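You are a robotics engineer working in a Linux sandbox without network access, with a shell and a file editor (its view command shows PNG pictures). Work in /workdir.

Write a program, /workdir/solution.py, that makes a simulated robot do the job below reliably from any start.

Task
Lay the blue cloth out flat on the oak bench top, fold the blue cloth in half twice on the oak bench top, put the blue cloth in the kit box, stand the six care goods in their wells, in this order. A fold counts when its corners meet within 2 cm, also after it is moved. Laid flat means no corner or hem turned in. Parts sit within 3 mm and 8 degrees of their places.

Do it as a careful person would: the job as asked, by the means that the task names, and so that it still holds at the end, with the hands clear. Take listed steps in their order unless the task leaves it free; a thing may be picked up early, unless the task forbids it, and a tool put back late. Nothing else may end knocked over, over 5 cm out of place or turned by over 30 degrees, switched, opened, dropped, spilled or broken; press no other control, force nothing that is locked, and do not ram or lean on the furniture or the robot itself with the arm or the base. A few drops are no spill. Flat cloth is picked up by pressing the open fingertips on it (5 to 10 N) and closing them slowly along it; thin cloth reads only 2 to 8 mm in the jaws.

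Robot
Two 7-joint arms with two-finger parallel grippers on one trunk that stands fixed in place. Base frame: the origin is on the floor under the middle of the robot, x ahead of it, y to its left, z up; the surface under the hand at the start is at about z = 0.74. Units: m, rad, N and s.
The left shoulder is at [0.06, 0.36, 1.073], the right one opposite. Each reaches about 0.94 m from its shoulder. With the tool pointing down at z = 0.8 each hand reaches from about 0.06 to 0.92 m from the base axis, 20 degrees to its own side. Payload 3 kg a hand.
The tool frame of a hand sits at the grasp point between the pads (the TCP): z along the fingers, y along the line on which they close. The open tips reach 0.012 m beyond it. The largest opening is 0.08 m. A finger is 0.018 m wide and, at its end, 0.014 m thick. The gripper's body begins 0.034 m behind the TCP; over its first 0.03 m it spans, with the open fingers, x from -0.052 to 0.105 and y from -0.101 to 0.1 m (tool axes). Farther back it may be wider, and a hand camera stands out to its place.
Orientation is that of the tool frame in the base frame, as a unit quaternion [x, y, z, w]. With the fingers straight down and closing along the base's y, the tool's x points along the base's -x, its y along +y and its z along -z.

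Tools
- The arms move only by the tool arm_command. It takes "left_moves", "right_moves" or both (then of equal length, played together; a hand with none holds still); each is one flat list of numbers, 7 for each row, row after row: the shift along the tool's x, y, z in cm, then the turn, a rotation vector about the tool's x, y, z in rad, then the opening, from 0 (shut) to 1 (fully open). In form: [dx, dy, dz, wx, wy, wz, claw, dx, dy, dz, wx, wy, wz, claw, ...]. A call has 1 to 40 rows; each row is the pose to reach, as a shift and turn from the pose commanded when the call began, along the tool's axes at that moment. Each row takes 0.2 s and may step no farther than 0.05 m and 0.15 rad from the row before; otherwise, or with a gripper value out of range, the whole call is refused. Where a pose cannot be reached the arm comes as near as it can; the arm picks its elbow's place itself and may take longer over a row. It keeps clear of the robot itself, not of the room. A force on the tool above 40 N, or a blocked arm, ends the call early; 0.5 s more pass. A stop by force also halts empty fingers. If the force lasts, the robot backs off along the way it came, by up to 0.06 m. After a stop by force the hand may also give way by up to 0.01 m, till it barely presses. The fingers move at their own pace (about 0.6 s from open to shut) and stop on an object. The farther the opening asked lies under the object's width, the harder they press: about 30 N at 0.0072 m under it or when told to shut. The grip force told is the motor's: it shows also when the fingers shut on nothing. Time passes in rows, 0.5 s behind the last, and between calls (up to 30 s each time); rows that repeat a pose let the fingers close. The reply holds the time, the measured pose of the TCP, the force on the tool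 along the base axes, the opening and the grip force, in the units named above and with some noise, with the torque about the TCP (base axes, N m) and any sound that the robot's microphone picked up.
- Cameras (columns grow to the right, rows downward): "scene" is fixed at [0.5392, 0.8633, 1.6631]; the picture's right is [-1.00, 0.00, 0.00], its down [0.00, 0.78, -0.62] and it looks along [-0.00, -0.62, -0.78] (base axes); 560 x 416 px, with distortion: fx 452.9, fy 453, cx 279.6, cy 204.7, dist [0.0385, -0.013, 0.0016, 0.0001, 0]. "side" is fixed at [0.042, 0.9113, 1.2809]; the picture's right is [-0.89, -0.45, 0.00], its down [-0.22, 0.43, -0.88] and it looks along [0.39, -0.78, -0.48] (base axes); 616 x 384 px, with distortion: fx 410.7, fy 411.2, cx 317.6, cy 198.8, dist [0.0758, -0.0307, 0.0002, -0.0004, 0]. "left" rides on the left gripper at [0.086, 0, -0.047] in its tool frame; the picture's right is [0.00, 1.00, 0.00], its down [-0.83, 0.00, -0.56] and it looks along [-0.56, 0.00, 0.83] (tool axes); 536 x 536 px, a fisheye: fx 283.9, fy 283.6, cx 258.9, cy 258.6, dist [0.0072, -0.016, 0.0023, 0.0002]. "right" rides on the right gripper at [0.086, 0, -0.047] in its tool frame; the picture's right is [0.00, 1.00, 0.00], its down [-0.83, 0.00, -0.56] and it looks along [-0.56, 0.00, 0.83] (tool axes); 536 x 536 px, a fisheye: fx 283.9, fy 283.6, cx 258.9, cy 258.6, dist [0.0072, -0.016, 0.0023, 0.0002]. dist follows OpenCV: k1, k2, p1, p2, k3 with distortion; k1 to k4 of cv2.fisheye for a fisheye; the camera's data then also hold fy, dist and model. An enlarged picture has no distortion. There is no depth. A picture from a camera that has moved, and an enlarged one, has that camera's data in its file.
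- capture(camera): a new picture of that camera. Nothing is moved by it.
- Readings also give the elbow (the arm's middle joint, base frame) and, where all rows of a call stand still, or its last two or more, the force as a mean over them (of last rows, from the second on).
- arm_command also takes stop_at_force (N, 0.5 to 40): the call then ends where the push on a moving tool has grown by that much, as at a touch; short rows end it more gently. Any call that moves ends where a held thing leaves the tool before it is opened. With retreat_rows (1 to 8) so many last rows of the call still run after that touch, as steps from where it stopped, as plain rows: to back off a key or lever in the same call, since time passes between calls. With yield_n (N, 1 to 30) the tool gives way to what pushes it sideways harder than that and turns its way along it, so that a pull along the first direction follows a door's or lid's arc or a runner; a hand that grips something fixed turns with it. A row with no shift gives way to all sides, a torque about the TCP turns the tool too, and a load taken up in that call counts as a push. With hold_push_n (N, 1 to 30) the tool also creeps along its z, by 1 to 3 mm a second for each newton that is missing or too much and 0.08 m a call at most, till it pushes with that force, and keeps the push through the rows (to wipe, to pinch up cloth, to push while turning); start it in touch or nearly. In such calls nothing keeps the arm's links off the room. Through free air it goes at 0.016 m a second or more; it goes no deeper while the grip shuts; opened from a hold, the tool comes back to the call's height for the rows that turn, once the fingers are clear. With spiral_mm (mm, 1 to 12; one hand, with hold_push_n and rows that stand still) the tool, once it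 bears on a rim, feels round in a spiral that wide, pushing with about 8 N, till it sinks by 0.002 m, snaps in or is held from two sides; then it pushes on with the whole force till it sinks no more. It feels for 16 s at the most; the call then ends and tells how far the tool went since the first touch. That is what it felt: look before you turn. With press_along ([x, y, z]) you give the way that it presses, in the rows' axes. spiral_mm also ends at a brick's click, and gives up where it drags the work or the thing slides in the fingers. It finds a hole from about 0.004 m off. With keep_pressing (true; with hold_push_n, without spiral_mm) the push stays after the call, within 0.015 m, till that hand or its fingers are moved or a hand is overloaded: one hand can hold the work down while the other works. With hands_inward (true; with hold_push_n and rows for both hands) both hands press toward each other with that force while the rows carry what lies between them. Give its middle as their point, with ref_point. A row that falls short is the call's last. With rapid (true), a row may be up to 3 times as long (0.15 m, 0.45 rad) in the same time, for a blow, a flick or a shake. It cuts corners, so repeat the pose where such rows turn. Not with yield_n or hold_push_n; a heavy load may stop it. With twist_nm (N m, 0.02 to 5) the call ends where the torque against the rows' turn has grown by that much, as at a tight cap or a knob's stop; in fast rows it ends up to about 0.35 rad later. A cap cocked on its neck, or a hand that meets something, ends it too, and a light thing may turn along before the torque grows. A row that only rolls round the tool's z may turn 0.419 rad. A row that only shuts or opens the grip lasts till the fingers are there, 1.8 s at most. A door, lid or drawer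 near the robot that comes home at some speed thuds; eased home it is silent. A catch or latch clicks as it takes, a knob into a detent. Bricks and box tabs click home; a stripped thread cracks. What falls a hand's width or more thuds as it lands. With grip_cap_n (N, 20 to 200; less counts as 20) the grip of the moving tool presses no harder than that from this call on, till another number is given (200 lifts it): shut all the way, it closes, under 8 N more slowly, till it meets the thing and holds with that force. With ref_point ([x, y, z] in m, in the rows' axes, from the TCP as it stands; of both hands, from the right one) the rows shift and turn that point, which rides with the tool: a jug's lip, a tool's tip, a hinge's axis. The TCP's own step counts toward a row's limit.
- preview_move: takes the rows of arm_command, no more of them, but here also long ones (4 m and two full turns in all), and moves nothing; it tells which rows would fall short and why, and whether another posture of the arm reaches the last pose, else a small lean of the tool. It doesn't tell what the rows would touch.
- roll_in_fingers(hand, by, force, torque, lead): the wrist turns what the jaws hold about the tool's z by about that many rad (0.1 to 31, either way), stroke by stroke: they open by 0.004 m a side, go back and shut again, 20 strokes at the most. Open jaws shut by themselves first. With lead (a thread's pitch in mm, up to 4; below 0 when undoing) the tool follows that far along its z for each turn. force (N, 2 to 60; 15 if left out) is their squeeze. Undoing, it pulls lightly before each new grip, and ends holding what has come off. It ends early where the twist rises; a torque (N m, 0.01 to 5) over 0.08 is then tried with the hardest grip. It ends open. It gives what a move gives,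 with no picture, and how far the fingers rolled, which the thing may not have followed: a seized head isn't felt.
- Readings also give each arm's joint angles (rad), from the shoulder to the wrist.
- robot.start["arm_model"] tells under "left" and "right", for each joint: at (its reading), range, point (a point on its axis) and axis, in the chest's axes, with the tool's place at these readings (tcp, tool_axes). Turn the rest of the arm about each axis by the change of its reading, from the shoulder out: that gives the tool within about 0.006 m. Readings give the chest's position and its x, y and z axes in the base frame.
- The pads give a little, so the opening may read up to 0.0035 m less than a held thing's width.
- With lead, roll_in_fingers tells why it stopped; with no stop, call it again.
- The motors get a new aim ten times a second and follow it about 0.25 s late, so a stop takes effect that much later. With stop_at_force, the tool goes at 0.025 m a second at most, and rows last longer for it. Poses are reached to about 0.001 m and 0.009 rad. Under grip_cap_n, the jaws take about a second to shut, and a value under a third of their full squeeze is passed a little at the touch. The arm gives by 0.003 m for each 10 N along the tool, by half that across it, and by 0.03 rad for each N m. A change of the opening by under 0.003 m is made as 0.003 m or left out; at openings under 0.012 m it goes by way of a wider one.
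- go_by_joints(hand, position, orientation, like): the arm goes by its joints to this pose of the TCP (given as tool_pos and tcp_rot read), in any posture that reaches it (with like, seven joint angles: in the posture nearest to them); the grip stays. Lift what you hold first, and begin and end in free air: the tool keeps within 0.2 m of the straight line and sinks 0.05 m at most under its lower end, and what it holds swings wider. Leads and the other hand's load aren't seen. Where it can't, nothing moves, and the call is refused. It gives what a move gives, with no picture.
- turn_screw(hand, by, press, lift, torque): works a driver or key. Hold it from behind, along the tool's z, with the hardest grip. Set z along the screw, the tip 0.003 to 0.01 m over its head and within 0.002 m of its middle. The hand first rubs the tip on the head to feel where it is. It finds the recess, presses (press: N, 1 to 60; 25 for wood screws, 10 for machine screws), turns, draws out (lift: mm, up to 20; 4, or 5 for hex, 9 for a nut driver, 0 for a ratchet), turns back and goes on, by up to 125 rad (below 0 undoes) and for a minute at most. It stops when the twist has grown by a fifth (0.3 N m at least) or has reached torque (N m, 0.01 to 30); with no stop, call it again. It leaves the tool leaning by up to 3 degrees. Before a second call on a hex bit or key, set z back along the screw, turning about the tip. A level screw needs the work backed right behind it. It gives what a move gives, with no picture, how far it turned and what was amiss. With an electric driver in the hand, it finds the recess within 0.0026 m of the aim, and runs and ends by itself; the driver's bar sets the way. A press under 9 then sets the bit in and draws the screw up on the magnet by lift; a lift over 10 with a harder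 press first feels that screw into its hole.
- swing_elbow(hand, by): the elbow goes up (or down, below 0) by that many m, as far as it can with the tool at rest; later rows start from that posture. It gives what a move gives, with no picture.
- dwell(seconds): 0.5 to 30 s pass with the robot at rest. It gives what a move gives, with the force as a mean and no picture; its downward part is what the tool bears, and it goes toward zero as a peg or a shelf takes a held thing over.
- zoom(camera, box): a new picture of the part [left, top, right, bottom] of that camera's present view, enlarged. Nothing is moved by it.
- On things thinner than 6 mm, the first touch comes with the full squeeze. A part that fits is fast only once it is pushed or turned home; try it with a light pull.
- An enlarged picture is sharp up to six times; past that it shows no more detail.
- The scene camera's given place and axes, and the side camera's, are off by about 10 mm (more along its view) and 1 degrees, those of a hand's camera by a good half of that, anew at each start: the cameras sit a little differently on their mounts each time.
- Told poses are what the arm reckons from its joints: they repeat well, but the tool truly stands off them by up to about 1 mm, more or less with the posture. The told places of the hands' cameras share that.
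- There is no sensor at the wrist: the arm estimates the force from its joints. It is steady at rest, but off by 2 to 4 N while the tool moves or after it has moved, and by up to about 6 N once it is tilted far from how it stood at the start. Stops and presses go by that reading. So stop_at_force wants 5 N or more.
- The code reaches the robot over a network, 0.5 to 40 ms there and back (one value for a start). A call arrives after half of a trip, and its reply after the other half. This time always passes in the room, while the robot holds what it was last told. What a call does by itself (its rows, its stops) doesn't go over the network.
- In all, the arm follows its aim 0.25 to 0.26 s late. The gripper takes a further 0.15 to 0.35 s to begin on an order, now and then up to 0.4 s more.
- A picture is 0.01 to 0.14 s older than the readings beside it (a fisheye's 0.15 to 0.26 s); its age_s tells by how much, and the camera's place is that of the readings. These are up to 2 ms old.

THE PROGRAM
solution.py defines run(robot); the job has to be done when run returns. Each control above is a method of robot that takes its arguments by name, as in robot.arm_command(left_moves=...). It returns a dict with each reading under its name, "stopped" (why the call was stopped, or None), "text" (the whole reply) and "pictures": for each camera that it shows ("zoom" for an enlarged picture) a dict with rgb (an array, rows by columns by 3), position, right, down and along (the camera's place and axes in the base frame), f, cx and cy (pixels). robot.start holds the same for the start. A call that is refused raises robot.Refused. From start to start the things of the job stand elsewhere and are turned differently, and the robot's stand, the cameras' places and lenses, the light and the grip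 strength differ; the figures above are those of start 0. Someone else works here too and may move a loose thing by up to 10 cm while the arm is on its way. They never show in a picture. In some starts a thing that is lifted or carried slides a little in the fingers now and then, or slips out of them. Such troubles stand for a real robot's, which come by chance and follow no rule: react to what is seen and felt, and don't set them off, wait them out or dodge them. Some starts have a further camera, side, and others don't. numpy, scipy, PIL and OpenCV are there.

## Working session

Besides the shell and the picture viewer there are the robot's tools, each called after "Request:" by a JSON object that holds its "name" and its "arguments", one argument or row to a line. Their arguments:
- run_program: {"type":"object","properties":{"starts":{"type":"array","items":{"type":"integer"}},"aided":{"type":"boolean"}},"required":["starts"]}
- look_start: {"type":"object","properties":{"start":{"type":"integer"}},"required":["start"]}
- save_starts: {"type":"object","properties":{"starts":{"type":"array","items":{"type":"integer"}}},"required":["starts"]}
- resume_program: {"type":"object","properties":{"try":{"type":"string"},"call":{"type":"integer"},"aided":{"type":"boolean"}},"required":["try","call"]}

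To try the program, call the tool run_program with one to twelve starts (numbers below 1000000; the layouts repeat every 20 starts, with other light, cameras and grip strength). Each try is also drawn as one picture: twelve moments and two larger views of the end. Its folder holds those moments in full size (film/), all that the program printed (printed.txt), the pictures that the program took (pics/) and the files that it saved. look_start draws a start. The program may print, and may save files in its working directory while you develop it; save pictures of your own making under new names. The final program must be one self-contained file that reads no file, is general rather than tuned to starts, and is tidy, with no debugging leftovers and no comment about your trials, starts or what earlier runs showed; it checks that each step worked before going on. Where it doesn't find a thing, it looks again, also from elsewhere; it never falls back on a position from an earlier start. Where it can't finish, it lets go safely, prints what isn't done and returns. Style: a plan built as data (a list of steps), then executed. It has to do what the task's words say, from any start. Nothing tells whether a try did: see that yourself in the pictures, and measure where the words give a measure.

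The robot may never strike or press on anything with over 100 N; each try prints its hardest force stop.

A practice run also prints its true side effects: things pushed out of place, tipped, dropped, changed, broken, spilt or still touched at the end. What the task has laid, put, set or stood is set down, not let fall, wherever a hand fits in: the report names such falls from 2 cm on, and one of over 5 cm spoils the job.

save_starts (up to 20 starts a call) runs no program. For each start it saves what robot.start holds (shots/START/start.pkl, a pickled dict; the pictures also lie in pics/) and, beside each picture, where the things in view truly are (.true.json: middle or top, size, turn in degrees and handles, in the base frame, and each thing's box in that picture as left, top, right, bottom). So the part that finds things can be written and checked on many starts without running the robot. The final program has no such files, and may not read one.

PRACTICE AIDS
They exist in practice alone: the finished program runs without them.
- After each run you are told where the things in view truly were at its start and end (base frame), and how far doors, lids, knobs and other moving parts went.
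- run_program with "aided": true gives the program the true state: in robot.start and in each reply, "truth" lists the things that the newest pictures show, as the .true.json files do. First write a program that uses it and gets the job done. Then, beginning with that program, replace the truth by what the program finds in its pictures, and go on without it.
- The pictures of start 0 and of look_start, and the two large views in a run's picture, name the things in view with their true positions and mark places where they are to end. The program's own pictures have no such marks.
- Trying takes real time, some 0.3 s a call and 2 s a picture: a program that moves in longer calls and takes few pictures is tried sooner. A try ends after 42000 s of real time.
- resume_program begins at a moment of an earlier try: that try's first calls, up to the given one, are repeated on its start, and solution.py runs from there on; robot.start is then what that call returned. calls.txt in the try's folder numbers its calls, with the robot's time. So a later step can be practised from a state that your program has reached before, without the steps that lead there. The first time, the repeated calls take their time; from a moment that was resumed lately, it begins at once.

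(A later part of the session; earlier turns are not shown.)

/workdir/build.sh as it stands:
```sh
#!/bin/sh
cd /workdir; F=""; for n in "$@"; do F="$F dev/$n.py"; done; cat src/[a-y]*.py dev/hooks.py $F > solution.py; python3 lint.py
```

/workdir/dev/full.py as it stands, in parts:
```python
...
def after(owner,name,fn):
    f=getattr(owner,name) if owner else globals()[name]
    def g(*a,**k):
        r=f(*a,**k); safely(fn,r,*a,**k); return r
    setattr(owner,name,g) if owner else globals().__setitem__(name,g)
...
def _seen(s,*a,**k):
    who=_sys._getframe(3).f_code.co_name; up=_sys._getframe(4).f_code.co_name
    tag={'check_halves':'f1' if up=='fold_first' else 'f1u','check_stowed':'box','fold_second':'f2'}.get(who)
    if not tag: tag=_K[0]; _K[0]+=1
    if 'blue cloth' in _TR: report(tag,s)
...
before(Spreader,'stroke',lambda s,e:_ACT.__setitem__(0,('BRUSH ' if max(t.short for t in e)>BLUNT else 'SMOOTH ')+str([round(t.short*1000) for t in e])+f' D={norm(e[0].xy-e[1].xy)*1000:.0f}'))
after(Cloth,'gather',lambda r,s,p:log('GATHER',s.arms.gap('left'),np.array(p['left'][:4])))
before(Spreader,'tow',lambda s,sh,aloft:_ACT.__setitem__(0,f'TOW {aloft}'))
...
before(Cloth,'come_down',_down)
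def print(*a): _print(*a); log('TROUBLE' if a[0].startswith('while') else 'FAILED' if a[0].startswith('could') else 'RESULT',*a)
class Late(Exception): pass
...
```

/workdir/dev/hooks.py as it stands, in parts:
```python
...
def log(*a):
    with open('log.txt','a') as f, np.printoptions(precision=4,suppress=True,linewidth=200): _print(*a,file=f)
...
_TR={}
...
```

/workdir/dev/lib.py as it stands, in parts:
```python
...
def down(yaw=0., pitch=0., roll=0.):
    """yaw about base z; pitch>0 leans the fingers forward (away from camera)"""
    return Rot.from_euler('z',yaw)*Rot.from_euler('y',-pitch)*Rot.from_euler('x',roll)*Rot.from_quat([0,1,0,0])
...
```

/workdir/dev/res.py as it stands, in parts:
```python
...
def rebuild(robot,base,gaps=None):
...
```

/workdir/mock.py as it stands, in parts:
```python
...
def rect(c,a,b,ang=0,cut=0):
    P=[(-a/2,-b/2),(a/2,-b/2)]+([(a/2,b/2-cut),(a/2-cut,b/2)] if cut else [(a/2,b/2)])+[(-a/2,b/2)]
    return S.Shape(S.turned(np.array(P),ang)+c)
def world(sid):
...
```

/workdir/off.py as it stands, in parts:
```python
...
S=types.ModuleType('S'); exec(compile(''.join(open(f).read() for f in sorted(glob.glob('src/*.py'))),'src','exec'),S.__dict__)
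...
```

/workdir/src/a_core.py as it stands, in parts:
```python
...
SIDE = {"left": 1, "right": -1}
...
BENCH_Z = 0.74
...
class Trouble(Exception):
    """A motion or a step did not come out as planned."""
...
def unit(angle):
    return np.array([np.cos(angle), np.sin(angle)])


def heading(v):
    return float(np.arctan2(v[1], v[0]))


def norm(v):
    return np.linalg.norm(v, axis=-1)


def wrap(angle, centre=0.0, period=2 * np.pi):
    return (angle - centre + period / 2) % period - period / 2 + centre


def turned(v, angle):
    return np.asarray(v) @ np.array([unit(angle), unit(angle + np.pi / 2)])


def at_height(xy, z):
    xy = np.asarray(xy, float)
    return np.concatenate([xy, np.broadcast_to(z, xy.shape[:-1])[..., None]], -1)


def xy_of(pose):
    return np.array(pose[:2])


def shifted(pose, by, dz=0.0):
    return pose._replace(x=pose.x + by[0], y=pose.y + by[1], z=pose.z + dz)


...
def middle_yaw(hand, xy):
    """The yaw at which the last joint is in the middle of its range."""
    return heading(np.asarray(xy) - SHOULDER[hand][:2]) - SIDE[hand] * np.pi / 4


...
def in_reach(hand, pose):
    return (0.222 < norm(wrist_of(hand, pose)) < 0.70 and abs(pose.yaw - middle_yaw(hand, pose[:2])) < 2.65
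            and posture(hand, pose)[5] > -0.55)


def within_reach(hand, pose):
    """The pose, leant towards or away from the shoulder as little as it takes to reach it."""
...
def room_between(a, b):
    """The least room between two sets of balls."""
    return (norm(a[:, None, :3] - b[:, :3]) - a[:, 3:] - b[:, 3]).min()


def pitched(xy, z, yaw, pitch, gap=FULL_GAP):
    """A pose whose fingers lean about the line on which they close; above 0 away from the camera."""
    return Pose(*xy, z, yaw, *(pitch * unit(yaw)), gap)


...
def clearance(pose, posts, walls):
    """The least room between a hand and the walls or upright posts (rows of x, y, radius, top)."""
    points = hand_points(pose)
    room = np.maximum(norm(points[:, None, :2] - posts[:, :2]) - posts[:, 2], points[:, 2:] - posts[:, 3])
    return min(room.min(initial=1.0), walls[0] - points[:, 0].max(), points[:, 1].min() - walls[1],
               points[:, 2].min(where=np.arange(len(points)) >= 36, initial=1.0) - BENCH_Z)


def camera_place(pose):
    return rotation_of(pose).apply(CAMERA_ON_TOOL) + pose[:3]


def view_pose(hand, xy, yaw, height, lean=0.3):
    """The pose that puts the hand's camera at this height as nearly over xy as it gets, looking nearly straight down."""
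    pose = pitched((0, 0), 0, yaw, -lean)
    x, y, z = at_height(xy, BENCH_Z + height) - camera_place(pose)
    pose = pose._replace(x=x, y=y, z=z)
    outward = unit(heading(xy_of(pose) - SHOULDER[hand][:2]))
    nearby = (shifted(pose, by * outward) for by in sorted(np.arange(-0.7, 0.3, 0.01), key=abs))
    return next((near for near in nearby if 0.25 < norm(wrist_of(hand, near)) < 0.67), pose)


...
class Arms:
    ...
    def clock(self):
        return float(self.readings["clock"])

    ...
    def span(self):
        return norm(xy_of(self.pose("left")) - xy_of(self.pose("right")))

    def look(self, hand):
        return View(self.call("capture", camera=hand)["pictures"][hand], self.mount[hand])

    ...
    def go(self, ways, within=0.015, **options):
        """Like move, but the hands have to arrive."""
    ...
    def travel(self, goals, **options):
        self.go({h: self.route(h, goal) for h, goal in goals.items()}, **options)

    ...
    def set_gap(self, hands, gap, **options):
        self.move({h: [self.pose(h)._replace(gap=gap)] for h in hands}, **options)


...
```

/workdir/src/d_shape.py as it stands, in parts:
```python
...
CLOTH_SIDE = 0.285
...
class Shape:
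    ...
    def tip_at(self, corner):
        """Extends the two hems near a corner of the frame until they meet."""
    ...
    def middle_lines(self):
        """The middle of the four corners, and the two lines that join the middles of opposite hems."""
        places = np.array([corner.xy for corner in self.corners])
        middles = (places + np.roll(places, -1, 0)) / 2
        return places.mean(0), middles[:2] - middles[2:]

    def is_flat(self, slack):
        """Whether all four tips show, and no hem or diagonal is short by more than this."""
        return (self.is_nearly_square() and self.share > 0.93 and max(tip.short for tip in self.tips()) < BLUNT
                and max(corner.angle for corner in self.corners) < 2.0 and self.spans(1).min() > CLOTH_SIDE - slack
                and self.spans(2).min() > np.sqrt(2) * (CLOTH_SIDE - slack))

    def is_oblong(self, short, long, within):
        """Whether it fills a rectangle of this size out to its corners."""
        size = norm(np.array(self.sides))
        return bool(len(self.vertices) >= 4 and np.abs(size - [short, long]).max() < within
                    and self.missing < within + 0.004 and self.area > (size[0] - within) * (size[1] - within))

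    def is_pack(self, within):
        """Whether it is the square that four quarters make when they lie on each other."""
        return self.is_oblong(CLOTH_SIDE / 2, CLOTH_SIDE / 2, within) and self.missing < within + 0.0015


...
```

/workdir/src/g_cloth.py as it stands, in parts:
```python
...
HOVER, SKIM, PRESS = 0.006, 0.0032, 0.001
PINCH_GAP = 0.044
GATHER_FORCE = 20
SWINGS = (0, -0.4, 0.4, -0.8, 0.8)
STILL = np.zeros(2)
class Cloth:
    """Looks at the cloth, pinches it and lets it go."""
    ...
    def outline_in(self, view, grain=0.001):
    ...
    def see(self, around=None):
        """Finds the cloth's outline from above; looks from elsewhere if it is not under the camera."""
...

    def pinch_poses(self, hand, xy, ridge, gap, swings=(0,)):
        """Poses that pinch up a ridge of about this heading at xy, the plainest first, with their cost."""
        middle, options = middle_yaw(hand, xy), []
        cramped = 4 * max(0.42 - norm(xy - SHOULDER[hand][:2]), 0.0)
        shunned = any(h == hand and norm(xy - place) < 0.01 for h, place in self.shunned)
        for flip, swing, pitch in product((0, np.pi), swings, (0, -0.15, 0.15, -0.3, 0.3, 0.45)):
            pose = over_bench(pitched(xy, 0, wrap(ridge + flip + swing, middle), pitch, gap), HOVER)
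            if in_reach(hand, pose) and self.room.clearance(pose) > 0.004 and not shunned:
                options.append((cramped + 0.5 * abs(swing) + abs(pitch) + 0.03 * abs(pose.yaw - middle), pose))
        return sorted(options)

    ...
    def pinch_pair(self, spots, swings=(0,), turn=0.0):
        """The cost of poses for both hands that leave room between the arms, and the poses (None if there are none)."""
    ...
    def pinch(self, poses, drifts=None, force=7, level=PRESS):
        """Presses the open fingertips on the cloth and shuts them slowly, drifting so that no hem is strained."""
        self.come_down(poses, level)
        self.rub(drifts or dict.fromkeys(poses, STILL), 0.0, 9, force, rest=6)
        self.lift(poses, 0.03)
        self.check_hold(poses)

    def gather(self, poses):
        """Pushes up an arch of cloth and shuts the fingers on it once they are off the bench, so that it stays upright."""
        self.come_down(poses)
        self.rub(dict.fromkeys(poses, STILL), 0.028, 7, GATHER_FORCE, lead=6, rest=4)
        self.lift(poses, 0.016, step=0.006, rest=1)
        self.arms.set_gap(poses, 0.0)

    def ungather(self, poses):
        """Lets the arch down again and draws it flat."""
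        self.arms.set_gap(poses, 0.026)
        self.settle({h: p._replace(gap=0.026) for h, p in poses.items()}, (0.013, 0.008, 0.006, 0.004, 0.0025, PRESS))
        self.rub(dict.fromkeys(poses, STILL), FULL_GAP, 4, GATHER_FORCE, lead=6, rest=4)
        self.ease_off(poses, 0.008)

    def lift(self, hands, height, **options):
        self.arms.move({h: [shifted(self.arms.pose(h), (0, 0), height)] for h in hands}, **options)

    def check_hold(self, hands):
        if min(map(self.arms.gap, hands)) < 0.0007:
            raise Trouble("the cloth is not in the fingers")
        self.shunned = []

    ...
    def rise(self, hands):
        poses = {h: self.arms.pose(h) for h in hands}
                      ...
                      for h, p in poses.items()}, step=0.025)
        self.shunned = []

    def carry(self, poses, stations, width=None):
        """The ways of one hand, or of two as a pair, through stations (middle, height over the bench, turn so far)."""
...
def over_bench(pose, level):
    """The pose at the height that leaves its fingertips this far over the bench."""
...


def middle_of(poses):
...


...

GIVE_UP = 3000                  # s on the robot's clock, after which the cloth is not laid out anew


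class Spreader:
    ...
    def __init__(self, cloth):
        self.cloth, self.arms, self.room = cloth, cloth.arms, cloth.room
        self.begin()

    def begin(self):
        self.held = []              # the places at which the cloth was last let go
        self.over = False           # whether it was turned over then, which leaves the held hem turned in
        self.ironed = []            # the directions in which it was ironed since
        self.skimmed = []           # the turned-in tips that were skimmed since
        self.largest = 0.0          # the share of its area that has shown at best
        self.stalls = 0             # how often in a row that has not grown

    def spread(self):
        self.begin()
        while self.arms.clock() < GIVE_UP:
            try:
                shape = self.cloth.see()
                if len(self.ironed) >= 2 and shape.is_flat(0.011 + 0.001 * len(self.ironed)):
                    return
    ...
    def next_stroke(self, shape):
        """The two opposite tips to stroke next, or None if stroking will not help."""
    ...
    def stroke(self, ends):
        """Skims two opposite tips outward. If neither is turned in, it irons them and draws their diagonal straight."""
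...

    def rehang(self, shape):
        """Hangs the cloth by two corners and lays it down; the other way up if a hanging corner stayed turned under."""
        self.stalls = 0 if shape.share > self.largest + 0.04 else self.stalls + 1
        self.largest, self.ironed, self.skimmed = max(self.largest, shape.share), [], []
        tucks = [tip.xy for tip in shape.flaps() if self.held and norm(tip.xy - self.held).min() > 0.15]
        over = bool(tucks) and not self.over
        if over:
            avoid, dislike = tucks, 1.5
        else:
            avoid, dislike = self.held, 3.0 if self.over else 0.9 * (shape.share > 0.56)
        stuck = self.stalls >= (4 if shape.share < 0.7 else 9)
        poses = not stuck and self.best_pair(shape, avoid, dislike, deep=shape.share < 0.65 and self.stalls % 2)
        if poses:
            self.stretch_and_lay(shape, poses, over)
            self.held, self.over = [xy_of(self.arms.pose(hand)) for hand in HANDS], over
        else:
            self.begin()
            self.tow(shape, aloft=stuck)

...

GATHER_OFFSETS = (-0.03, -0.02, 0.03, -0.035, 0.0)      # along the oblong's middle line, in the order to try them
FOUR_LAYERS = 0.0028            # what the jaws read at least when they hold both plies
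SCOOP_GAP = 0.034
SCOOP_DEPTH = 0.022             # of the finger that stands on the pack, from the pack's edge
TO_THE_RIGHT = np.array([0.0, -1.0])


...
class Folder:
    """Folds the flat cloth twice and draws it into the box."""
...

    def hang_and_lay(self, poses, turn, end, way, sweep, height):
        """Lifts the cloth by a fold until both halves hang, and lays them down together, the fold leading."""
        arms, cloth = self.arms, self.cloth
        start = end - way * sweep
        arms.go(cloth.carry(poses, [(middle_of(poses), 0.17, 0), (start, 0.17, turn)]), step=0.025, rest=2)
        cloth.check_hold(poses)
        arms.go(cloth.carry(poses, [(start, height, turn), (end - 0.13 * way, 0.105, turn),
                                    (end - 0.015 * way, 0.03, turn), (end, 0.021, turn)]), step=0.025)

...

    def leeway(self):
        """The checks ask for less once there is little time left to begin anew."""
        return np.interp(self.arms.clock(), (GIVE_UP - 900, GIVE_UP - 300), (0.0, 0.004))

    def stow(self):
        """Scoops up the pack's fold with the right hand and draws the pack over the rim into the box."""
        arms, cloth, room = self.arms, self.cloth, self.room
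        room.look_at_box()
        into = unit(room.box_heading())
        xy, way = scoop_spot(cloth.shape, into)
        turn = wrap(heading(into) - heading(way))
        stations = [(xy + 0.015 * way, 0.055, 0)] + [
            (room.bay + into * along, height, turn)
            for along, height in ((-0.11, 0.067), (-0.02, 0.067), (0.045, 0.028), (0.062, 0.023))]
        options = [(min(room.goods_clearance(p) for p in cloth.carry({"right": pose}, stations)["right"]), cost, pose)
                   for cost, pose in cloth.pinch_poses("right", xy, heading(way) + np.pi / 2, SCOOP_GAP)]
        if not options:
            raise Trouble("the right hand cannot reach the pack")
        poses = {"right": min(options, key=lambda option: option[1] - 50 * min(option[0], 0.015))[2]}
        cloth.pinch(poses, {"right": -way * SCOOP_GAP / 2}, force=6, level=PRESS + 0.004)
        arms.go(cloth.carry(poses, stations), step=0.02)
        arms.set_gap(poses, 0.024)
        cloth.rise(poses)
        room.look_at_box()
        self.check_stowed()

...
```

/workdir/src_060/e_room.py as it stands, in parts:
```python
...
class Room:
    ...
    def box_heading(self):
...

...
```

```bash
cd /workdir && cat dev/hooks.py; cat t50.py t52.py; cat sumrun.sh lg.sh odd.sh; ls runs | tail -30; nproc
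```

```text
# ================= development hooks
import time as _time, pickle as _pickle
_T0=_time.time(); _N=[0,0]; _ARMS=[None]; TAG=['']
_print=print
def log(*a):
    with open('log.txt','a') as f, np.printoptions(precision=4,suppress=True,linewidth=200): _print(*a,file=f)
def truth(name):
    for t in _ARMS[0].readings.get('truth') or []:
        if t['name']==name: return t
_TR={}
_call=Arms.call
def _logged(self,control,**kw):
    _ARMS[0]=self
    try: r=_call(self,control,**kw)
    except Trouble as e:
        log('REFUSED',control,e); raise
    _N[0]+=1
    for t in r.get('truth') or []: _TR[t['name']]=t
    if control in('capture','zoom'):
        _N[1]+=1; cam=kw['camera']; c=truth('blue cloth')
        _pickle.dump({'pic':r['pictures'][cam if control=='capture' else 'zoom'],'cloth':c,'mount':self.mount.get(cam),'truth':r.get('truth'),'st':{k:v for k,v in self.readings.items() if k not in('pictures','text','truth')}},open(f'snap{_N[1]:03d}_{TAG[0]}_{cam}.pkl','wb'))
        log(f'#{_N[0]} snap{_N[1]} {cam} {TAG[0]}',(c.get('own_corners'),c.get('lies_open'),c.get('top_z')) if c else '')
    else:
        hs=[h for h in HANDS if h+'_moves' in kw or kw.get('hand')==h]
        n=max([len(kw.get(h+'_moves',[]))//7 for h in HANDS])
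        msg=f"#{_N[0]} {control if control!='arm_command' else ''} n={n} {({k:v for k,v in kw.items() if 'moves' not in k and k not in('like','position','orientation','press_along')}) or ''} real={_time.time()-_T0:.0f} clk={r.get('clock')}"
        if control=='preview_move': msg+=' '+r['text']
        else:
            for h in hs: msg+=f" {h[0].upper()}={np.round(self.pose(h)[:6],4).tolist()} F={r.get(h+'_force')} o={r.get(h+'_opening')} g={r.get(h+'_gripper_force')} e={r.get(h+'_elbow')[1]} q3={r.get(h+'_joint angles')[2]}"
            if r.get('stopped'): msg+=' STOP '+str(r['stopped'])[:200]
            extra=[l for l in r['text'].split('\n') if any(w in l for w in('short','reach','sound','heard','limit','left the')) and not r.get('stopped')]
            if extra: msg+='\nTEXT '+' | '.join(extra)[:400]
        log(msg)
    return r
Arms.call=_logged
_STARTS={(0.6581,0.2306):0,(0.4804,0.0669):1,(0.483,0.0473):2,(0.5956,0.2632):3,(0.676,0.1743):4,(0.5148,0.1834):5,(0.4802,0.0689):6,(0.5914,0.1984):7,(0.4807,0.2654):8,(0.5423,0.1109):9,(0.6035,0.1539):10,(0.6719,0.0375):11,(0.5235,0.2892):12,(0.5981,0.2269):13,(0.5152,0.0684):14,(0.603,0.1384):15,(0.4085,-0.0387):16,(0.4698,0.2728):17,(0.6165,0.19):18,(0.4077,0.0501):19}
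def start_id(robot):
    p=np.array(robot.start['left_tool_pos'][:2]); return min(_STARTS.items(),key=lambda kv:np.linalg.norm(p-kv[0]))[1]
def thing(robot,name):
    return [t for t in robot.start['truth'] if t['name']==name][0]
from off import *
import re
for run in sorted(sum((glob.glob('runs/'+r+'_start*') for r in sys.argv[1:]),[])):
    try: L=open(run+'/log.txt').read().split('\n')
    except: continue
    last=None; flat=None; snap=None
    for l in L:
        m=re.search(r'snap(\d+).*\(\[\[(.*?)\]\], ',l)
        if l.startswith('#') and m: last=np.array(eval('[['+m.group(2)+']]')); snap=m.group(1)
        if re.match(r'SHAPE \d',l): flat=(last,snap,re.search(r'tips \[.*?\]',l))
        if l.startswith('SHAPE f1 '):
            c=flat[0]; 
            # per corner deficits, by a rigid fit that ignores the worst corner
            best=None
            for sg in (1,-1):
              q=np.array([[-1,-1],[1,-1],[1,1],[-1,1]])*[1,sg]*.1425
              for k in range(4):
                i=[j for j in range(4) if j!=k]; A=q[i]-q[i].mean(0); B=c[i,:2]-c[i,:2].mean(0); t=np.arctan2(S.cross(A,B).sum(),(A*B).sum()); r=S.turned(q-q[i].mean(0),t)+c[i,:2].mean(0)-c[:,:2]
                e=S.norm(r[i]).sum()
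                if best is None or e<best[0]: best=(e,r)
            D=np.linalg.norm(last[:,None,:2]-last[:,:2],axis=2); g=np.sort(D,axis=1)[:,1]
            print(run[5:],'snap',flat[1],snap,flat[2] and flat[2].group(0),'off',np.int32(S.norm(best[1])*1000),'z',np.int32(np.round((c[:,2]-.74)*1000)),'| f1 gaps',np.int32(g*1000),'z',np.int32(np.round((last[:,2]-.74)*1000)),re.search(r'frame \[.*?\] miss \d+',l).group(0))
from off import *
import re
def fit(c):
    best=None
    for sg in (1,-1):
      q=np.array([[-1,-1],[1,-1],[1,1],[-1,1]])*[1,sg]*.1425
      for k in range(4):
        i=[j for j in range(4) if j!=k]; A=q[i]-q[i].mean(0); B=c[i,:2]-c[i,:2].mean(0); t=np.arctan2(S.cross(A,B).sum(),(A*B).sum()); r=S.turned(q-q[i].mean(0),t)+c[i,:2].mean(0)-c[:,:2]
        e=S.norm(r[i]).sum()
        if best is None or e<best[0]: best=(e,r,sg)
    return best
for run in sorted(sum((glob.glob('runs/'+r+'_start*') for r in sys.argv[1:]),[])):
    L=open(run+'/log.txt').read().split('\n'); last=None; o=[]
    for l in L:
        m=re.search(r'snap(\d+).*\(\[\[(.*?)\]\], ',l)
        if l.startswith('#') and m: last=np.array(eval('[['+m.group(2)+']]'))
        w=l.split()
        if l.startswith('LAY '):
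            P=np.array(re.findall(r'array\(\[\s*(\S+)\s*,\s*(\S+?)\s*,',l),float)
            o.append('| L'+('o' if w[1]=='True' else '')+''.join(str(int(np.argmin(S.norm(last[:,:2]-p)))) if S.norm(last[:,:2]-p).min()<.05 else '-' for p in P))
        elif l.startswith(('SMOOTH','BRUSH')): o.append(l[0].lower())
        elif re.match(r'SHAPE \d',l):
            if float(w[3])>.85:
                e,r,sg=fit(last); o.append(('+' if sg>0 else '-')+'('+' '.join(f'{a:.0f}/{b:.0f}' for a,b in zip(S.norm(r)*1000,(last[:,2]-.74)*1000))+')')
        elif l.startswith('SHAPE f1 '): o.append('F1\n    ')
    print(run[5:],' '.join(o))
#!/bin/bash
# sumrun.sh RUN : cloth history per start
for d in runs/$1_start*; do f=$d/log.txt; echo "== ${d#*start} $(grep -h VARIANT $f | cut -c9-) real=$(grep -o 'real=[0-9]*' $f | tail -1 | cut -c6-)"; python3 - $f <<'PY'
import sys,re,numpy as np
o=[]
for l in open(sys.argv[1]):
    w=l.split()
    if l.startswith('SHAPE'):
        if w[1]=='end': continue
        if w[1].isdigit(): o.append(w[3][1:4])
        else:
            c=np.array(eval(l[l.index('[['):])); D=np.linalg.norm(c[:,None]-c,axis=2)
            m=D.max() if w[1][:2]!='f1' else np.sort(D,axis=1)[:,1].max()
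            o.append(f"\n   {w[1]} {l[l.index('frame')+6:l.index('|')].strip()} GAP={m:.0f}")
    elif l.startswith('GATHER'): o.append('g'+w[1][3:])
    elif l.startswith('FAILED'): o.append('<'+l.split(': ',1)[1].strip()[:40]+'>')
    elif l.startswith(('SMOOTH','LAY ','TOW','TROUBLE','BRUSH')): o.append({'SM':'s','LA':'L','TO':'T','TR':'!','BR':'b'}[l[:2]]+('o' if w[1]=='True' else ''))
print('  ',' '.join(o))
PY
done
#!/bin/sh
# lg.sh RUN START : non-call lines of a log
grep -v '^#\|^left_\|^right_\|^left\|^righ' runs/$1_start$2/log.txt | sed 's/np.float64//g; s/Pose(.*yaw=(\(.\{5\}\).*lean_x=(\(.\{5\}\).*lean_y=(\(.\{5\}\).*gap[^)]*)/yaw \1 \2 \3/' | cut -c1-${3:-170}
#!/bin/sh
# odd.sh RUN : unusual stops
for f in runs/$1_start*/log.txt; do grep -h 'STOP\|^TEXT' $f | grep -v 'changed by as much\|thud\|click' | sed "s|^|$(echo $f | sed "s/.*start//; s/.log.txt//") |; s/ [eog]=[-0-9.]*//g; s/ q3=[-0-9.]*//g; s/real=[0-9]* clk=[0-9.]*//; s/; the commanded.*//; s/\(\.[0-9][0-9]\)[0-9]*/\1/g; s/ out of reach, approached as far as the arm can//" | cut -c1-${2:-260}; done
056_start62
057_start62
058_start62
059_start62
060_start60
060_start61
060_start62
060_start63
060_start64
060_start65
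060_start66
060_start68
060_start69
060_start70
060_start72
060_start77
061_start80
061_start81
061_start82
061_start83
061_start84
061_start85
061_start86
061_start87
061_start88
061_start89
061_start90
061_start92
062_start54
063_start54
2
```

```bash
cd /workdir && cp src/g_cloth.py g_cloth_before_two.py && python3 - <<'EOF'
import re
s=open('src/g_cloth.py').read()

# curl check
s=s.replace('''    def pinch_poses(self, hand, xy, ridge, gap, swings=(0,)):''','''    def curls(self):
        """The corners of the flat cloth, each with how far it sticks out when seen at a slant from across the cloth."""
        flat, found = self.shape, []
        self.arms.travel({h: camera_at(flat.centre + [0, 0.36 * SIDE[h]], -SIDE[h] * np.pi / 2, 0.2, 0.45) for h in HANDS},
                         within=0.06, rest=1)
        for hand in HANDS:
            slanted = self.outline_in(self.arms.look(hand))
            if not slanted or slanted.share < 0.8:
                raise Trouble("the cloth is not to be seen from the side")
            far = sorted(flat.frame, key=lambda corner: corner[1] * SIDE[hand])[:2]
            found += [(-slanted.tip_at(corner).short, corner) for corner in far]
        return found

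    def pinch_poses(self, hand, xy, ridge, gap, swings=(0,)):''')

a=s.index('    def ungather(self, poses):'); b=s.index('    def lift(self, hands')
s=s[:a]+s[b:]
s=s.replace('''        self.arms.set_gap(poses, 0.0)

    def lift''','''        self.arms.set_gap(poses, 0.0)
        self.check_hold(poses)

    def lift''')
s=s.replace("GATHER_FORCE = 20\n","").replace("GATHER_FORCE","20")

s=s.replace('''        self.begin()
        while self.arms.clock() < GIVE_UP:
            try:
                shape = self.cloth.see()
                if len(self.ironed) >= 2 and shape.is_flat(0.011 + 0.001 * len(self.ironed)):
                    return
                ends = self.next_stroke(shape)
                if ends:
                    self.stroke(ends)
                else:
                    self.rehang(shape)
''','''        self.begin()
        allowed_curl = CURL
        while self.arms.clock() < GIVE_UP:
            try:
                shape = self.cloth.see()
                if len(self.ironed) >= 2 and shape.is_flat(0.011 + 0.001 * len(self.ironed)):
                    curl, corner = max(self.cloth.curls(), key=lambda found: found[0])
                    if curl < allowed_curl or self.arms.clock() > GIVE_UP - 300:
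                        return
                    allowed_curl += 0.002
                    self.rehang(shape, curled=corner)
                elif ends := self.next_stroke(shape):
                    self.stroke(ends)
                else:
                    self.rehang(shape)
''')
s=s.replace('''not laid out anew
''','''not laid out anew
CURL = 0.009                    # a corner that sticks out farther in a slanted view stands up, and would turn in
''')
s=s.replace('''    def rehang(self, shape):''','''    def rehang(self, shape, curled=None):''')
s=s.replace('''            avoid, dislike = tucks, 1.5
''','''            avoid, dislike = tucks, 1.5
        elif curled is not None:
            avoid, dislike = [2 * shape.centre - curled], 3.0
''')

a=s.index('GATHER_OFFSETS = '); b=s.index('SCOOP_GAP =')
s=s[:a]+'''SLANT = 0.5                     # of the first fold, so that both arms find room side by side for the second one
BOX_ENTRY = 0.11                # from the middle of the compartment
'''+s[b:]
s=s.replace("TO_THE_RIGHT = np.array([0.0, -1.0])\n",'''
# how a hanging fold is laid down: where the hands end, the way they go there and how far, and the height they start at
Lay = namedtuple("Lay", "end way sweep height")


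def stations_of(lay, poses):
    turn = wrap(heading(lay.way) + np.pi / 2 - heading(xy_of(poses["left"]) - xy_of(poses["right"])), 0, np.pi)
    slope = ((lay.sweep, 0.17), (lay.sweep, lay.height), (0.13, 0.105), (0.015, 0.03), (0.0, 0.021))
    return [(lay.end - before * lay.way, height, turn) for before, height in slope]
''')
a=s.index('    def hang_and_lay('); b=s.index('    def leeway(')
s=s[:a]+'''    def strain(self, lay, poses):
        """How far the hands would have to lean to reach, plus a high price for too little room or bench."""
        ways = self.cloth.carry(poses, stations_of(lay, poses)[::2])
        lean = max(norm(p[4:6] - turned(poses[h][4:6], p.yaw - poses[h].yaw)) + 5 * (not in_reach(h, p))
                   for h in HANDS for p in ways[h])
        between = min(room_between(*map(arm_balls, HANDS, pair)) for pair in zip(ways["left"], ways["right"]))
        around = min(self.room.clearance(ways[h][-1]) for h in HANDS)
        on_bench = min(p.x for h in HANDS for p in ways[h]) - self.room.edges[0]
        return lean + 30 * max(0.029 - between, 0) + 100 * max(0.004 - around, 0) + 30 * max(0.025 - on_bench, 0)

    def easiest(self, options, poses):
        """Of these pairs of a price and a lay, the lay for which price and strain are least."""
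        best = (np.inf, None)
        for price, lay in sorted(options, key=lambda option: option[0]):
            if price < best[0]:
                best = min(best, (price + self.strain(lay, poses), lay), key=lambda option: option[0])
        return best[1]

    def hang_and_lay(self, lay, poses, width=None):
        """Lifts the cloth by a fold until both halves hang, and lays them down together, the fold leading."""
        arms, cloth = self.arms, self.cloth
        start, *slope = stations_of(lay, poses)
        arms.go(cloth.carry(poses, [(middle_of(poses), 0.17, 0), start], width), step=0.025, rest=2)
        cloth.check_hold(poses)
        arms.go(cloth.carry(poses, slope, width), step=0.025)

    def fold_first(self):
        """Pinches the middle line near both hems and lays the halves down towards the robot."""
        arms, cloth, room = self.arms, self.cloth, self.room
        centre, lines = cloth.shape.middle_lines()
        line = max(lines, key=lambda line: abs(line[1]))
        line = line * np.sign(line[1]) * (1 - PINCH_GAP / norm(line))
        poses = cloth.pinch_pair([(centre + SIDE[h] * line / 2, heading(line), PINCH_GAP) for h in HANDS])[1]
        cloth.pinch(poses)
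        end = np.array([max(room.edges[0] + 0.085, 0.43), max(room.bay[1] + 0.25, 0.02)])
        lay = self.easiest([(5 * (0.26 - sweep), Lay(end, -unit(SLANT), sweep, 0.15)) for sweep in (0.26, 0.22)], poses)
        self.hang_and_lay(lay, poses)
        arms.set_gap(poses, 0.03)
        arms.go({h: [within_reach(h, shifted(arms.pose(h), lay.way * 0.03, 0.02))] for h in poses}, step=0.02)
        cloth.rise(poses)
        if not cloth.see(end - 0.07 * lay.way).is_oblong(CLOTH_SIDE / 2, CLOTH_SIDE, 0.012):
            raise Trouble("the halves do not lie on each other")

    def fold_second(self):
        """Gathers both plies on the oblong's middle line, and lays its halves down beside the box, the fold towards it."""
        arms, cloth, into = self.arms, self.cloth, self.room.box_heading()
        centre, lines = cloth.shape.middle_lines()
        ridge = wrap(heading(min(lines, key=norm)), SLANT, np.pi)
        poses = {h: over_bench(pitched(centre + 0.05 * SIDE[h] * unit(ridge), 0, wrap(yaw, middle_yaw(h, centre)), 0.4), HOVER)
                 for h, yaw in zip(HANDS, (ridge + np.pi, ridge))}
        entry = self.room.bay - BOX_ENTRY * unit(into)
        lay = self.easiest([(bend + 0.3 * gap + 5 * (0.26 - sweep),
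                             Lay(entry - gap * unit(into + bend / 2), unit(into + bend), sweep, 0.16))
                            for bend, gap, sweep in product(np.arange(0, 1, 0.1), (0.07, 0.12, 0.18, 0.25), (0.26, 0.22))], poses)
        cloth.gather(poses)
        self.hang_and_lay(lay, {h: arms.pose(h) for h in HANDS}, arms.span() + 0.002)
        arms.set_gap(poses, 0.02)
        cloth.rise(poses)
        if not cloth.see(lay.end - 0.06 * lay.way).is_pack(0.0085 + self.leeway()):
            raise Trouble("the quarters do not lie on each other")

'''+s[b:]
s=s.replace("for along, height in ((-0.11, 0.067),","for along, height in ((-BOX_ENTRY, 0.067),")
open('src/g_cloth.py','w').write(s)

c=open('src/a_core.py').read()
c=c.replace('''def view_pose(hand, xy, yaw, height, lean=0.3):
    """The pose that puts the hand's camera at this height as nearly over xy as it gets, looking nearly straight down."""
    pose = pitched((0, 0), 0, yaw, -lean)
    x, y, z = at_height(xy, BENCH_Z + height) - camera_place(pose)
    pose = pose._replace(x=x, y=y, z=z)
''','''def camera_at(xy, yaw, height, pitch):
    """The pose that puts the hand's camera at this height over xy."""
    x, y, z = at_height(xy, BENCH_Z + height) - camera_place(pitched((0, 0), 0, yaw, pitch))
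    return pitched((x, y), z, yaw, pitch)


def view_pose(hand, xy, yaw, height, lean=0.3):
    """The pose that puts the hand's camera at this height as nearly over xy as it gets, looking nearly straight down."""
    pose = camera_at(xy, yaw, height, -lean)
''')
open('src/a_core.py','w').write(c)
EOF
python3 --version; cat off.py | head -30
cat > t57.py <<'EOF'
from mock import *
import time
for sid in range(20):
    R,a,room=world(sid); C=S.Cloth(a,room); F=S.Folder(C); w=room.work; t=time.time(); L=[]
    C.see=lambda around=None:(setattr(C,'shape',rect(around,.144,.286 if len(L)==1 else .144,S.heading(L[-1].way))),C.shape)[1]
    def hl(lay,poses,width=None):
        L.append(lay); ways=C.carry(poses,S.stations_of(lay,poses)[::2]); rb=lambda P:int(1000*S.room_between(*map(S.arm_balls,S.HANDS,P)))
        print('   ',np.round(lay.end,2),round(S.wrap(S.heading(lay.way),-2),2),lay.sweep,'strain',round(F.strain(lay,poses),2),'pinch room',rb(poses.values()),[rb(p) for p in zip(*ways.values())],end='')
    F.hang_and_lay=hl; C.pinch=lambda *a,**k:None; C.rise=lambda *a:None; a.go=lambda *a,**k:None; a.set_gap=lambda *a:None
    C.gather=lambda P:setattr(a,'pose',lambda h:P[h])
    print(sid,np.round(room.bay,2),np.round(w,2),end='')
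    C.shape=rect(w,.283,.283,.05); F.fold_first(); F.fold_second(); print(' t',round(time.time()-t,1))
EOF
./build.sh res full; timeout 500 python3 t57.py
```

```text
Python 3.13.15
import pickle,glob,sys,numpy as np,cv2,types
from PIL import Image
np.set_printoptions(precision=2,suppress=True,linewidth=200)
S=types.ModuleType('S'); exec(compile(''.join(open(f).read() for f in sorted(glob.glob('src/*.py'))),'src','exec'),S.__dict__)
def load(f): return pickle.load(open(f,'rb'))
def snaps(run,pat): return [load(f) for f in sorted(glob.glob(f'{run}/snap*{pat}*.pkl'))]
def runs(n): return sorted(glob.glob(f'runs/{n:03d}_start*'),key=lambda r:int(r.split('start')[1]))
def true(sid): 
    return {t['name']:t for t in __import__('json').load(open(glob.glob(f'shots/{sid%20}/pics/*scene.true.json')[0]))['things']}
def grid(ims,cols,out='v/s.png'):
    h=max(i.shape[0] for i in ims);w=max(i.shape[1] for i in ims); W=np.zeros((-(-len(ims)//cols)*h,cols*w,3),np.uint8)
    for k,i in enumerate(ims):
        i=np.clip(i,0,255).astype(np.uint8)
        if i.ndim==2: i=np.dstack([i]*3)
        W[k//cols*h:k//cols*h+i.shape[0],k%cols*w:k%cols*w+i.shape[1]]=i
    Image.fromarray(W).save(out)
attr? room min
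attr? goods get
unused start_id
unused thing
unused rebuild
0 [ 0.6  -0.22] [0.55 0.08]    [0.43 0.03] -2.64 0.26 strain 0.0 pinch room 118 [103, 107, 108]    [ 0.59 -0.04] -1.17 0.26 strain 0.0 pinch room 37 [35, 37, 37] t 0.7
1 [ 0.65 -0.32] [0.57 0.08]    [0.48 0.02] -2.64 0.26 strain 0.15 pinch room 115 [105, 103, 103]    [ 0.62 -0.03] -1.17 0.26 strain 0.0 pinch room 37 [29, 37, 37] t 0.5
2 [ 0.5  -0.27] [0.55 0.08]    [0.43 0.02] -2.64 0.26 strain 0.0 pinch room 118 [104, 105, 107]    [ 0.5  -0.09] -1.37 0.26 strain 0.07 pinch room 37 [26, 37, 37] t 0.3
3 [ 0.6  -0.17] [0.55 0.12]    [0.43 0.08] -2.64 0.26 strain 0.15 pinch room 116 [108, 111, 114]    [0.59 0.01] -1.07 0.26 strain 0.0 pinch room 37 [37, 37, 37] t 0.5
4 [ 0.65 -0.27] [0.57 0.08]    [0.48 0.02] -2.64 0.26 strain 0.15 pinch room 115 [105, 103, 103]    [ 0.63 -0.04] -1.17 0.26 strain 0.05 pinch room 37 [29, 37, 35] t 0.4
5 [ 0.55 -0.12] [0.55 0.17]    [0.43 0.13] -2.64 0.22 strain 0.1 pinch room 112 [107, 112, 119]    [0.54 0.06] -1.07 0.26 strain 0.0 pinch room 37 [35, 37, 37] t 0.5
6 [ 0.5  -0.27] [0.55 0.08]    [0.43 0.02] -2.64 0.26 strain 0.0 pinch room 118 [104, 105, 107]    [ 0.5  -0.09] -1.37 0.26 strain 0.07 pinch room 37 [26, 37, 37] t 0.3
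7 [ 0.5  -0.27] [0.55 0.08]    [0.43 0.02] -2.64 0.26 strain 0.0 pinch room 118 [104, 105, 107]    [ 0.5  -0.09] -1.37 0.26 strain 0.07 pinch room 37 [26, 37, 37] t 0.4
8 [ 0.45 -0.12] [0.55 0.17]    [0.43 0.13] -2.64 0.22 strain 0.1 pinch room 112 [107, 112, 119]    [0.44 0.06] -1.17 0.26 strain 0.0 pinch room 37 [35, 37, 37] t 0.6
9 [ 0.55 -0.27] [0.55 0.08]    [0.43 0.02] -2.64 0.26 strain 0.0 pinch room 118 [104, 105, 107]    [ 0.54 -0.09] -1.27 0.26 strain 0.0 pinch room 37 [35, 37, 37] t 0.4
10 [ 0.65 -0.32] [0.57 0.08]    [0.48 0.02] -2.64 0.26 strain 0.15 pinch room 115 [105, 103, 103]    [ 0.62 -0.03] -1.17 0.26 strain 0.0 pinch room 37 [29, 37, 37] t 0.5
11 [ 0.55 -0.32] [0.55 0.08]    [0.43 0.02] -2.64 0.26 strain 0.0 pinch room 118 [104, 105, 107]    [ 0.54 -0.14] -1.27 0.26 strain 0.0 pinch room 37 [37, 37, 37] t 0.3
12 [ 0.7  -0.17] [0.62 0.12]    [0.52 0.08] -2.64 0.22 strain 0.35 pinch room 109 [115, 105, 106]    [0.67 0.05] -0.97 0.26 strain 0.0 pinch room 37 [37, 37, 37] t 0.8
13 [ 0.7  -0.22] [0.62 0.08]    [0.52 0.03] -2.64 0.22 strain 0.2 pinch room 110 [105, 101, 101]    [0.67 0.01] -1.07 0.26 strain 0.1 pinch room 37 [30, 37, 33] t 1.1
14 [ 0.6  -0.27] [0.55 0.08]    [0.43 0.02] -2.64 0.26 strain 0.0 pinch room 118 [104, 105, 107]    [ 0.59 -0.09] -1.27 0.26 strain 0.11 pinch room 37 [27, 37, 35] t 0.7
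15 [ 0.7  -0.22] [0.62 0.08]    [0.52 0.03] -2.64 0.22 strain 0.2 pinch room 110 [105, 101, 101]    [0.67 0.01] -1.07 0.26 strain 0.1 pinch room 37 [30, 37, 33] t 1.1
16 [ 0.55 -0.37] [0.55 0.08]    [0.43 0.02] -2.64 0.26 strain 0.0 pinch room 118 [104, 105, 107]    [ 0.54 -0.14] -1.37 0.26 strain 0.09 pinch room 37 [27, 37, 35] t 0.5
17 [ 0.55 -0.12] [0.55 0.17]    [0.43 0.13] -2.64 0.22 strain 0.1 pinch room 112 [107, 112, 119]    [0.54 0.06] -1.07 0.26 strain 0.0 pinch room 37 [35, 37, 37] t 0.8
18 [ 0.6  -0.17] [0.55 0.12]    [0.43 0.08] -2.64 0.26 strain 0.15 pinch room 116 [108, 111, 114]    [0.59 0.01] -1.07 0.26 strain 0.0 pinch room 37 [37, 37, 37] t 0.5
19 [ 0.55 -0.27] [0.55 0.08]    [0.43 0.02] -2.64 0.26 strain 0.0 pinch room 118 [104, 105, 107]    [ 0.54 -0.09] -1.27 0.26 strain 0.0 pinch room 37 [35, 37, 37] t 0.3
```

```bash
cd /workdir && python3 - <<'EOF'
s=open('src/g_cloth.py').read()
s=s.replace('''        lay = self.easiest([(5 * (0.26 - sweep), Lay(end, -unit(SLANT), sweep, 0.15)) for sweep in (0.26, 0.22)], poses)
''','''        lay = self.easiest([(3 * aside + 5 * (0.26 - sweep), Lay(end + [0, aside], -unit(SLANT), sweep, 0.15))
                            for aside, sweep in product((0, 0.02, 0.05), (0.26, 0.22))], poses)
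''').replace("cloth.see(end - 0.07 * lay.way)","cloth.see(lay.end - 0.07 * lay.way)")
open('src/g_cloth.py','w').write(s)
f=open('dev/full.py').read()
f=f.replace("tag={'check_halves':'f1' if up=='fold_first' else 'f1u',","tag={'fold_first':'f1',")
f=f.replace("log('GATHER',s.arms.gap('left'),np.array(p['left'][:4]))","log('GATHER',s.arms.gap('left'),s.arms.gap('right'),np.array(p['left'][:4]))")
f=f.replace("def print(*a)","""def _curls(r,s):
    c=np.array(_TR['blue cloth']['own_corners']); log('CURLS',[(round(v*1000),round((c[np.argmin(norm(c[:,:2]-xy)),2]-.74)*1000)) for v,xy in r])
after(Cloth,'curls',_curls)
after(Folder,'easiest',lambda r,*a:log('EASIEST',r))
def print(*a)""")
open('dev/full.py','w').write(f)
EOF
cat > dev/x.py <<'EOF'
def run(robot):
    a,room,C=rebuild(robot,'039_start54'); F=Folder(C); room.look_at_box=lambda:None
    TAG[0]='see'; C.see(room.work)
    for f in (F.fold_second,F.stow):
        try: f()
        except Trouble as e: log('FAILED',': ',e)
EOF
./build.sh res full x
```

```text
attr? room min
attr? goods get
unused start_id
unused thing
```

Request:
{"name": "resume_program", "arguments": {
  "try": "039_start54",
  "call": 148,
  "aided": true
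}}

```text
start 54: the program ran to its end; ended at 399 s after 23 calls; force stops 0; side effects: none; picture: runs/064_start54/film.png
truly, at the start (base frame, m): blue cloth middle [0.588, 0.299, 0.759], its own corners [[0.49, 0.338, 0.746], [0.573, 0.29, 0.741], [0.641, 0.175, 0.773], [0.635, 0.4, 0.741]], 31% lying open; oak bench top top [0.69, -0.09, 0.74], turned -90.0 degrees; kit box top [0.6, -0.268, 0.744], turned -90.0 degrees; teal wash bottle middle [0.427, -0.377, 0.775], turned -166.0 degrees; yellow wax stick middle [0.442, -0.305, 0.768], turned 26.0 degrees; pink polish jar middle [0.447, -0.185, 0.761], turned -3.0 degrees; red dusting brush middle [0.449, -0.51, 0.768], turned 3.0 degrees; green silk reel middle [0.375, -0.416, 0.763], turned 30.0 degrees; purple pearl vial middle [0.505, -0.043, 0.765], turned 12.0 degrees; navy kit box middle [0.6, -0.32, 0.753], turned -90.0 degrees
truly, at the end (base frame, m): blue cloth middle [0.602, -0.271, 0.747], its own corners [[0.669, -0.203, 0.747], [0.67, -0.204, 0.746], [0.673, -0.207, 0.746], [0.665, -0.2, 0.752]], 27% lying open; oak bench top top [0.69, -0.09, 0.74], turned -90.0 degrees; kit box top [0.6, -0.268, 0.744], turned -90.0 degrees; teal wash bottle middle [0.427, -0.377, 0.775], turned -166.0 degrees; yellow wax stick middle [0.442, -0.305, 0.768], turned 26.0 degrees; pink polish jar middle [0.447, -0.185, 0.761], turned -3.0 degrees; red dusting brush middle [0.449, -0.51, 0.768], turned 3.0 degrees; green silk reel middle [0.375, -0.416, 0.763], turned 30.0 degrees; purple pearl vial middle [0.561, -0.537, 0.765], turned -43.0 degrees; navy kit box middle [0.6, -0.32, 0.753], turned -90.0 degrees; orange seed bead jar middle [0.97, 0.41, 0.782], turned -99.0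 degrees
```

```bash
cd /workdir; ./lg.sh 064 54 260; grep '^#' runs/064_start54/log.txt | sed 's/ [eog]=[-0-9.]*//g' | cut -c1-250
```

```text
SHAPE 0 area 0.501 frame [145 290] miss 5 | open 0.49 top 0.754 [285   7 286   4 285 286] [[-1, 142], [-3, -143], [2, -143], [0, 143]]
EASIEST Lay(end=array([ 0.5876, -0.0901]), way=array([ 0.3894, -0.9211]), sweep=0.26, height=0.16)
DOWN [array([ 0.5714,  0.0807,  0.7606, -3.1413]), array([0.4714, 0.0806, 0.7606, 0.0003])]
hold {'left': 0.0032, 'right': 0.0032}
GATHER 0.0032 0.0032 [ 0.5714  0.0807  0.7606 -3.1413]
hold {'left': 0.0032, 'right': 0.0032}
SHAPE f2 area 0.263 frame [148 148] miss 5 | open 0.27 top 0.754 [ 1  8 12  6  9  7] [[-3, 1], [-2, 1], [6, -2], [-3, 1]]
DOWN [array([ 0.6025, -0.1112,  0.758 ,  0.4138])]
hold {'right': 0.0031}
SHAPE box area 0.271 frame [150 151] miss 5 | open 0.27 top 0.759 [ 1  4 12  7  5  8] [[0, 1], [1, 0], [4, -3], [-4, 4]]
#1  n=4  real=7 clk=343.3 L=[0.5794, 0.5208, 0.9597, -1.5637, 0.0028, 0.0] F=[1.4, -0.9, 1.7] q3=0.283 R=[0.5089, 0.1133, 1.0396, 1.565, -0.0013, -0.4536] F=[-2.2, 0.4, 0.6] q3=-0.194
#2 snap1 right see ([[0.59, 0.221, 0.741], [0.588, -0.064, 0.741], [0.593, -0.064, 0.747], [0.591, 0.222, 0.745]], 0.49, 0.754)
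#3  n=20  real=18 clk=348.6 L=[0.5701, 0.0811, 0.772, -3.1436, -0.4026, 0.0024] F=[-0.6, 0.3, 2.0] q3=0.625 R=[0.4717, 0.0822, 0.7725, 0.0041, 0.3987, 0.0028] F=[1.3, 0.8, 1.9] q3=-0.398
#4  n=5  real=27 clk=350.1 L=[0.5717, 0.0806, 0.7568, -3.1457, -0.4007, 0.0008] F=[0.7, -0.9, 5.2] q3=0.611 R=[0.4716, 0.08, 0.7564, -0.0041, 0.4026, -0.0008] F=[1.0, -1.2, 2.6] q3=-0.405
#5  n=17 {'hold_push_n': 20} real=74 clk=356.7 L=[0.5715, 0.0793, 0.7564, -3.1436, -0.3842, 0.0004] F=[3.4, -0.9, 19.5] q3=0.609 R=[0.4768, 0.082, 0.756, -0.002, 0.4089, 0.0016] F=[1.5, -2.6, 22.5] q3=-0.408
#6  n=4  real=83 clk=358.1 L=[0.5684, 0.0812, 0.7629, -3.1436, -0.3944, 0.0004] F=[0.5, 1.7, 0.2] q3=0.62 R=[0.4756, 0.0793, 0.7611, -0.002, 0.4046, 0.0016] F=[0.4, -0.2, -1.4] q3=-0.408
#7  n=1  real=92 clk=359.2 L=[0.5684, 0.0812, 0.7628, -3.1436, -0.3944, 0.0004] F=[0.6, 1.7, 0.2] q3=0.62 R=[0.4756, 0.0793, 0.7611, -0.002, 0.4046, 0.0016] F=[0.5, -0.2, -1.3] q3=-0.408
#8  n=12  real=122 clk=362.2 L=[0.5299, 0.1669, 0.9109, -2.76, -0.3653, -0.1464] F=[1.3, 1.7, 2.2] q3=0.782 R=[0.4434, 0.1315, 0.9103, 0.3776, 0.3711, 0.1488] F=[0.3, -0.3, 0.3] q3=-0.236
#9  n=14  real=163 clk=365.6 L=[0.6303, -0.0714, 0.7607, -2.764, -0.3704, -0.1425] F=[1.3, 1.1, 3.2] q3=0.569 R=[0.5438, -0.1078, 0.7605, 0.376, 0.3779, 0.1477] F=[1.0, -2.3, -0.3] q3=-0.332
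#10  n=1  real=204 clk=371.1 L=[0.6304, -0.0713, 0.7603, -2.764, -0.3704, -0.1425] F=[0.8, 0.2, 3.6] q3=0.569 R=[0.544, -0.1081, 0.7604, 0.376, 0.3779, 0.1477] F=[-0.2, -2.2, -0.7] q3=-0.332
#11  n=7  real=212 clk=373.0 L=[0.7141, -0.0357, 0.8505, -2.7627, -0.2024, -0.2453] F=[2.7, 1.8, 2.1] q3=0.593 R=[0.4612, -0.1438, 0.8512, 0.376, 0.3794, 0.1501] F=[1.8, -0.3, -1.4] q3=-0.644
#12  n=17  real=218 clk=377.1 L=[0.5796, 0.5203, 0.9571, -1.5736, 0.0014, -0.0042] F=[1.5, 1.4, 1.9] q3=0.29 R=[0.5645, 0.0416, 1.0398, 1.5751, 0.0067, -0.4478] F=[1.0, -0.3, 0.1] q3=-0.483
#13 snap2 right see ([[0.608, 0.044, 0.743], [0.609, 0.044, 0.742], [0.617, 0.041, 0.741], [0.608, 0.044, 0.749]], 0.27, 0.754)
#14 go_by_joints n=0 {'hand': 'right'} real=222 clk=378.3 R=[0.565, 0.0407, 1.0399, 1.5722, 0.006, -0.4478] F=[-1.6, 0.2, 1.3] q3=-0.14
#15  n=15  real=228 clk=382.4 L=[0.5799, 0.5205, 0.9601, -1.5722, 0.0042, 0.0042] F=[0.8, -1.7, 0.3] q3=0.288 R=[0.6016, -0.1097, 0.7698, 0.4191, -0.002, -0.0004] F=[-1.8, -0.7, 1.3] q3=-0.194
#16  n=5  real=235 clk=383.9 R=[0.6032, -0.1123, 0.7572, 0.4109, 0.0, 0.0] F=[1.1, -1.1, 1.6] q3=-0.187
#17  n=17 {'hold_push_n': 6} real=273 clk=387.8 R=[0.5976, -0.0969, 0.7545, 0.4148, 0.0035, 0.0028] F=[1.0, -2.5, 5.7] q3=-0.18
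#18  n=1  real=281 clk=388.5 R=[0.5958, -0.0965, 0.7814, 0.4148, 0.002, 0.0004] F=[-0.6, -0.1, -0.7] q3=-0.197
#19  n=16  real=339 clk=392.2 R=[0.6012, -0.3305, 0.7636, -0.002, 0.002, 0.004] F=[-0.7, 1.5, -0.9] q3=-0.276
#20  n=1  real=353 clk=393.4 R=[0.6012, -0.3304, 0.7636, -0.002, 0.002, 0.002] F=[-0.8, 1.7, -1.0] q3=-0.276
#21  n=5  real=364 clk=395.0 R=[0.6013, -0.3303, 0.8544, -0.002, 0.002, 0.002] F=[-1.5, 0.0, -0.2] q3=-0.387
#22  n=17  real=372 clk=398.9 L=[0.5799, 0.5202, 0.9599, -1.5722, 0.0014, 0.0014] F=[1.8, -1.5, -0.3] q3=0.288 R=[0.6028, -0.1914, 1.0397, 1.5722, -0.0011, -0.4519] F=[-0.4, 0.3, 0.6] q3=-0.236
#23 snap3 right see ([[0.669, -0.203, 0.747], [0.67, -0.204, 0.746], [0.673, -0.207, 0.746], [0.665, -0.2, 0.752]], 0.27, 0.759)
```

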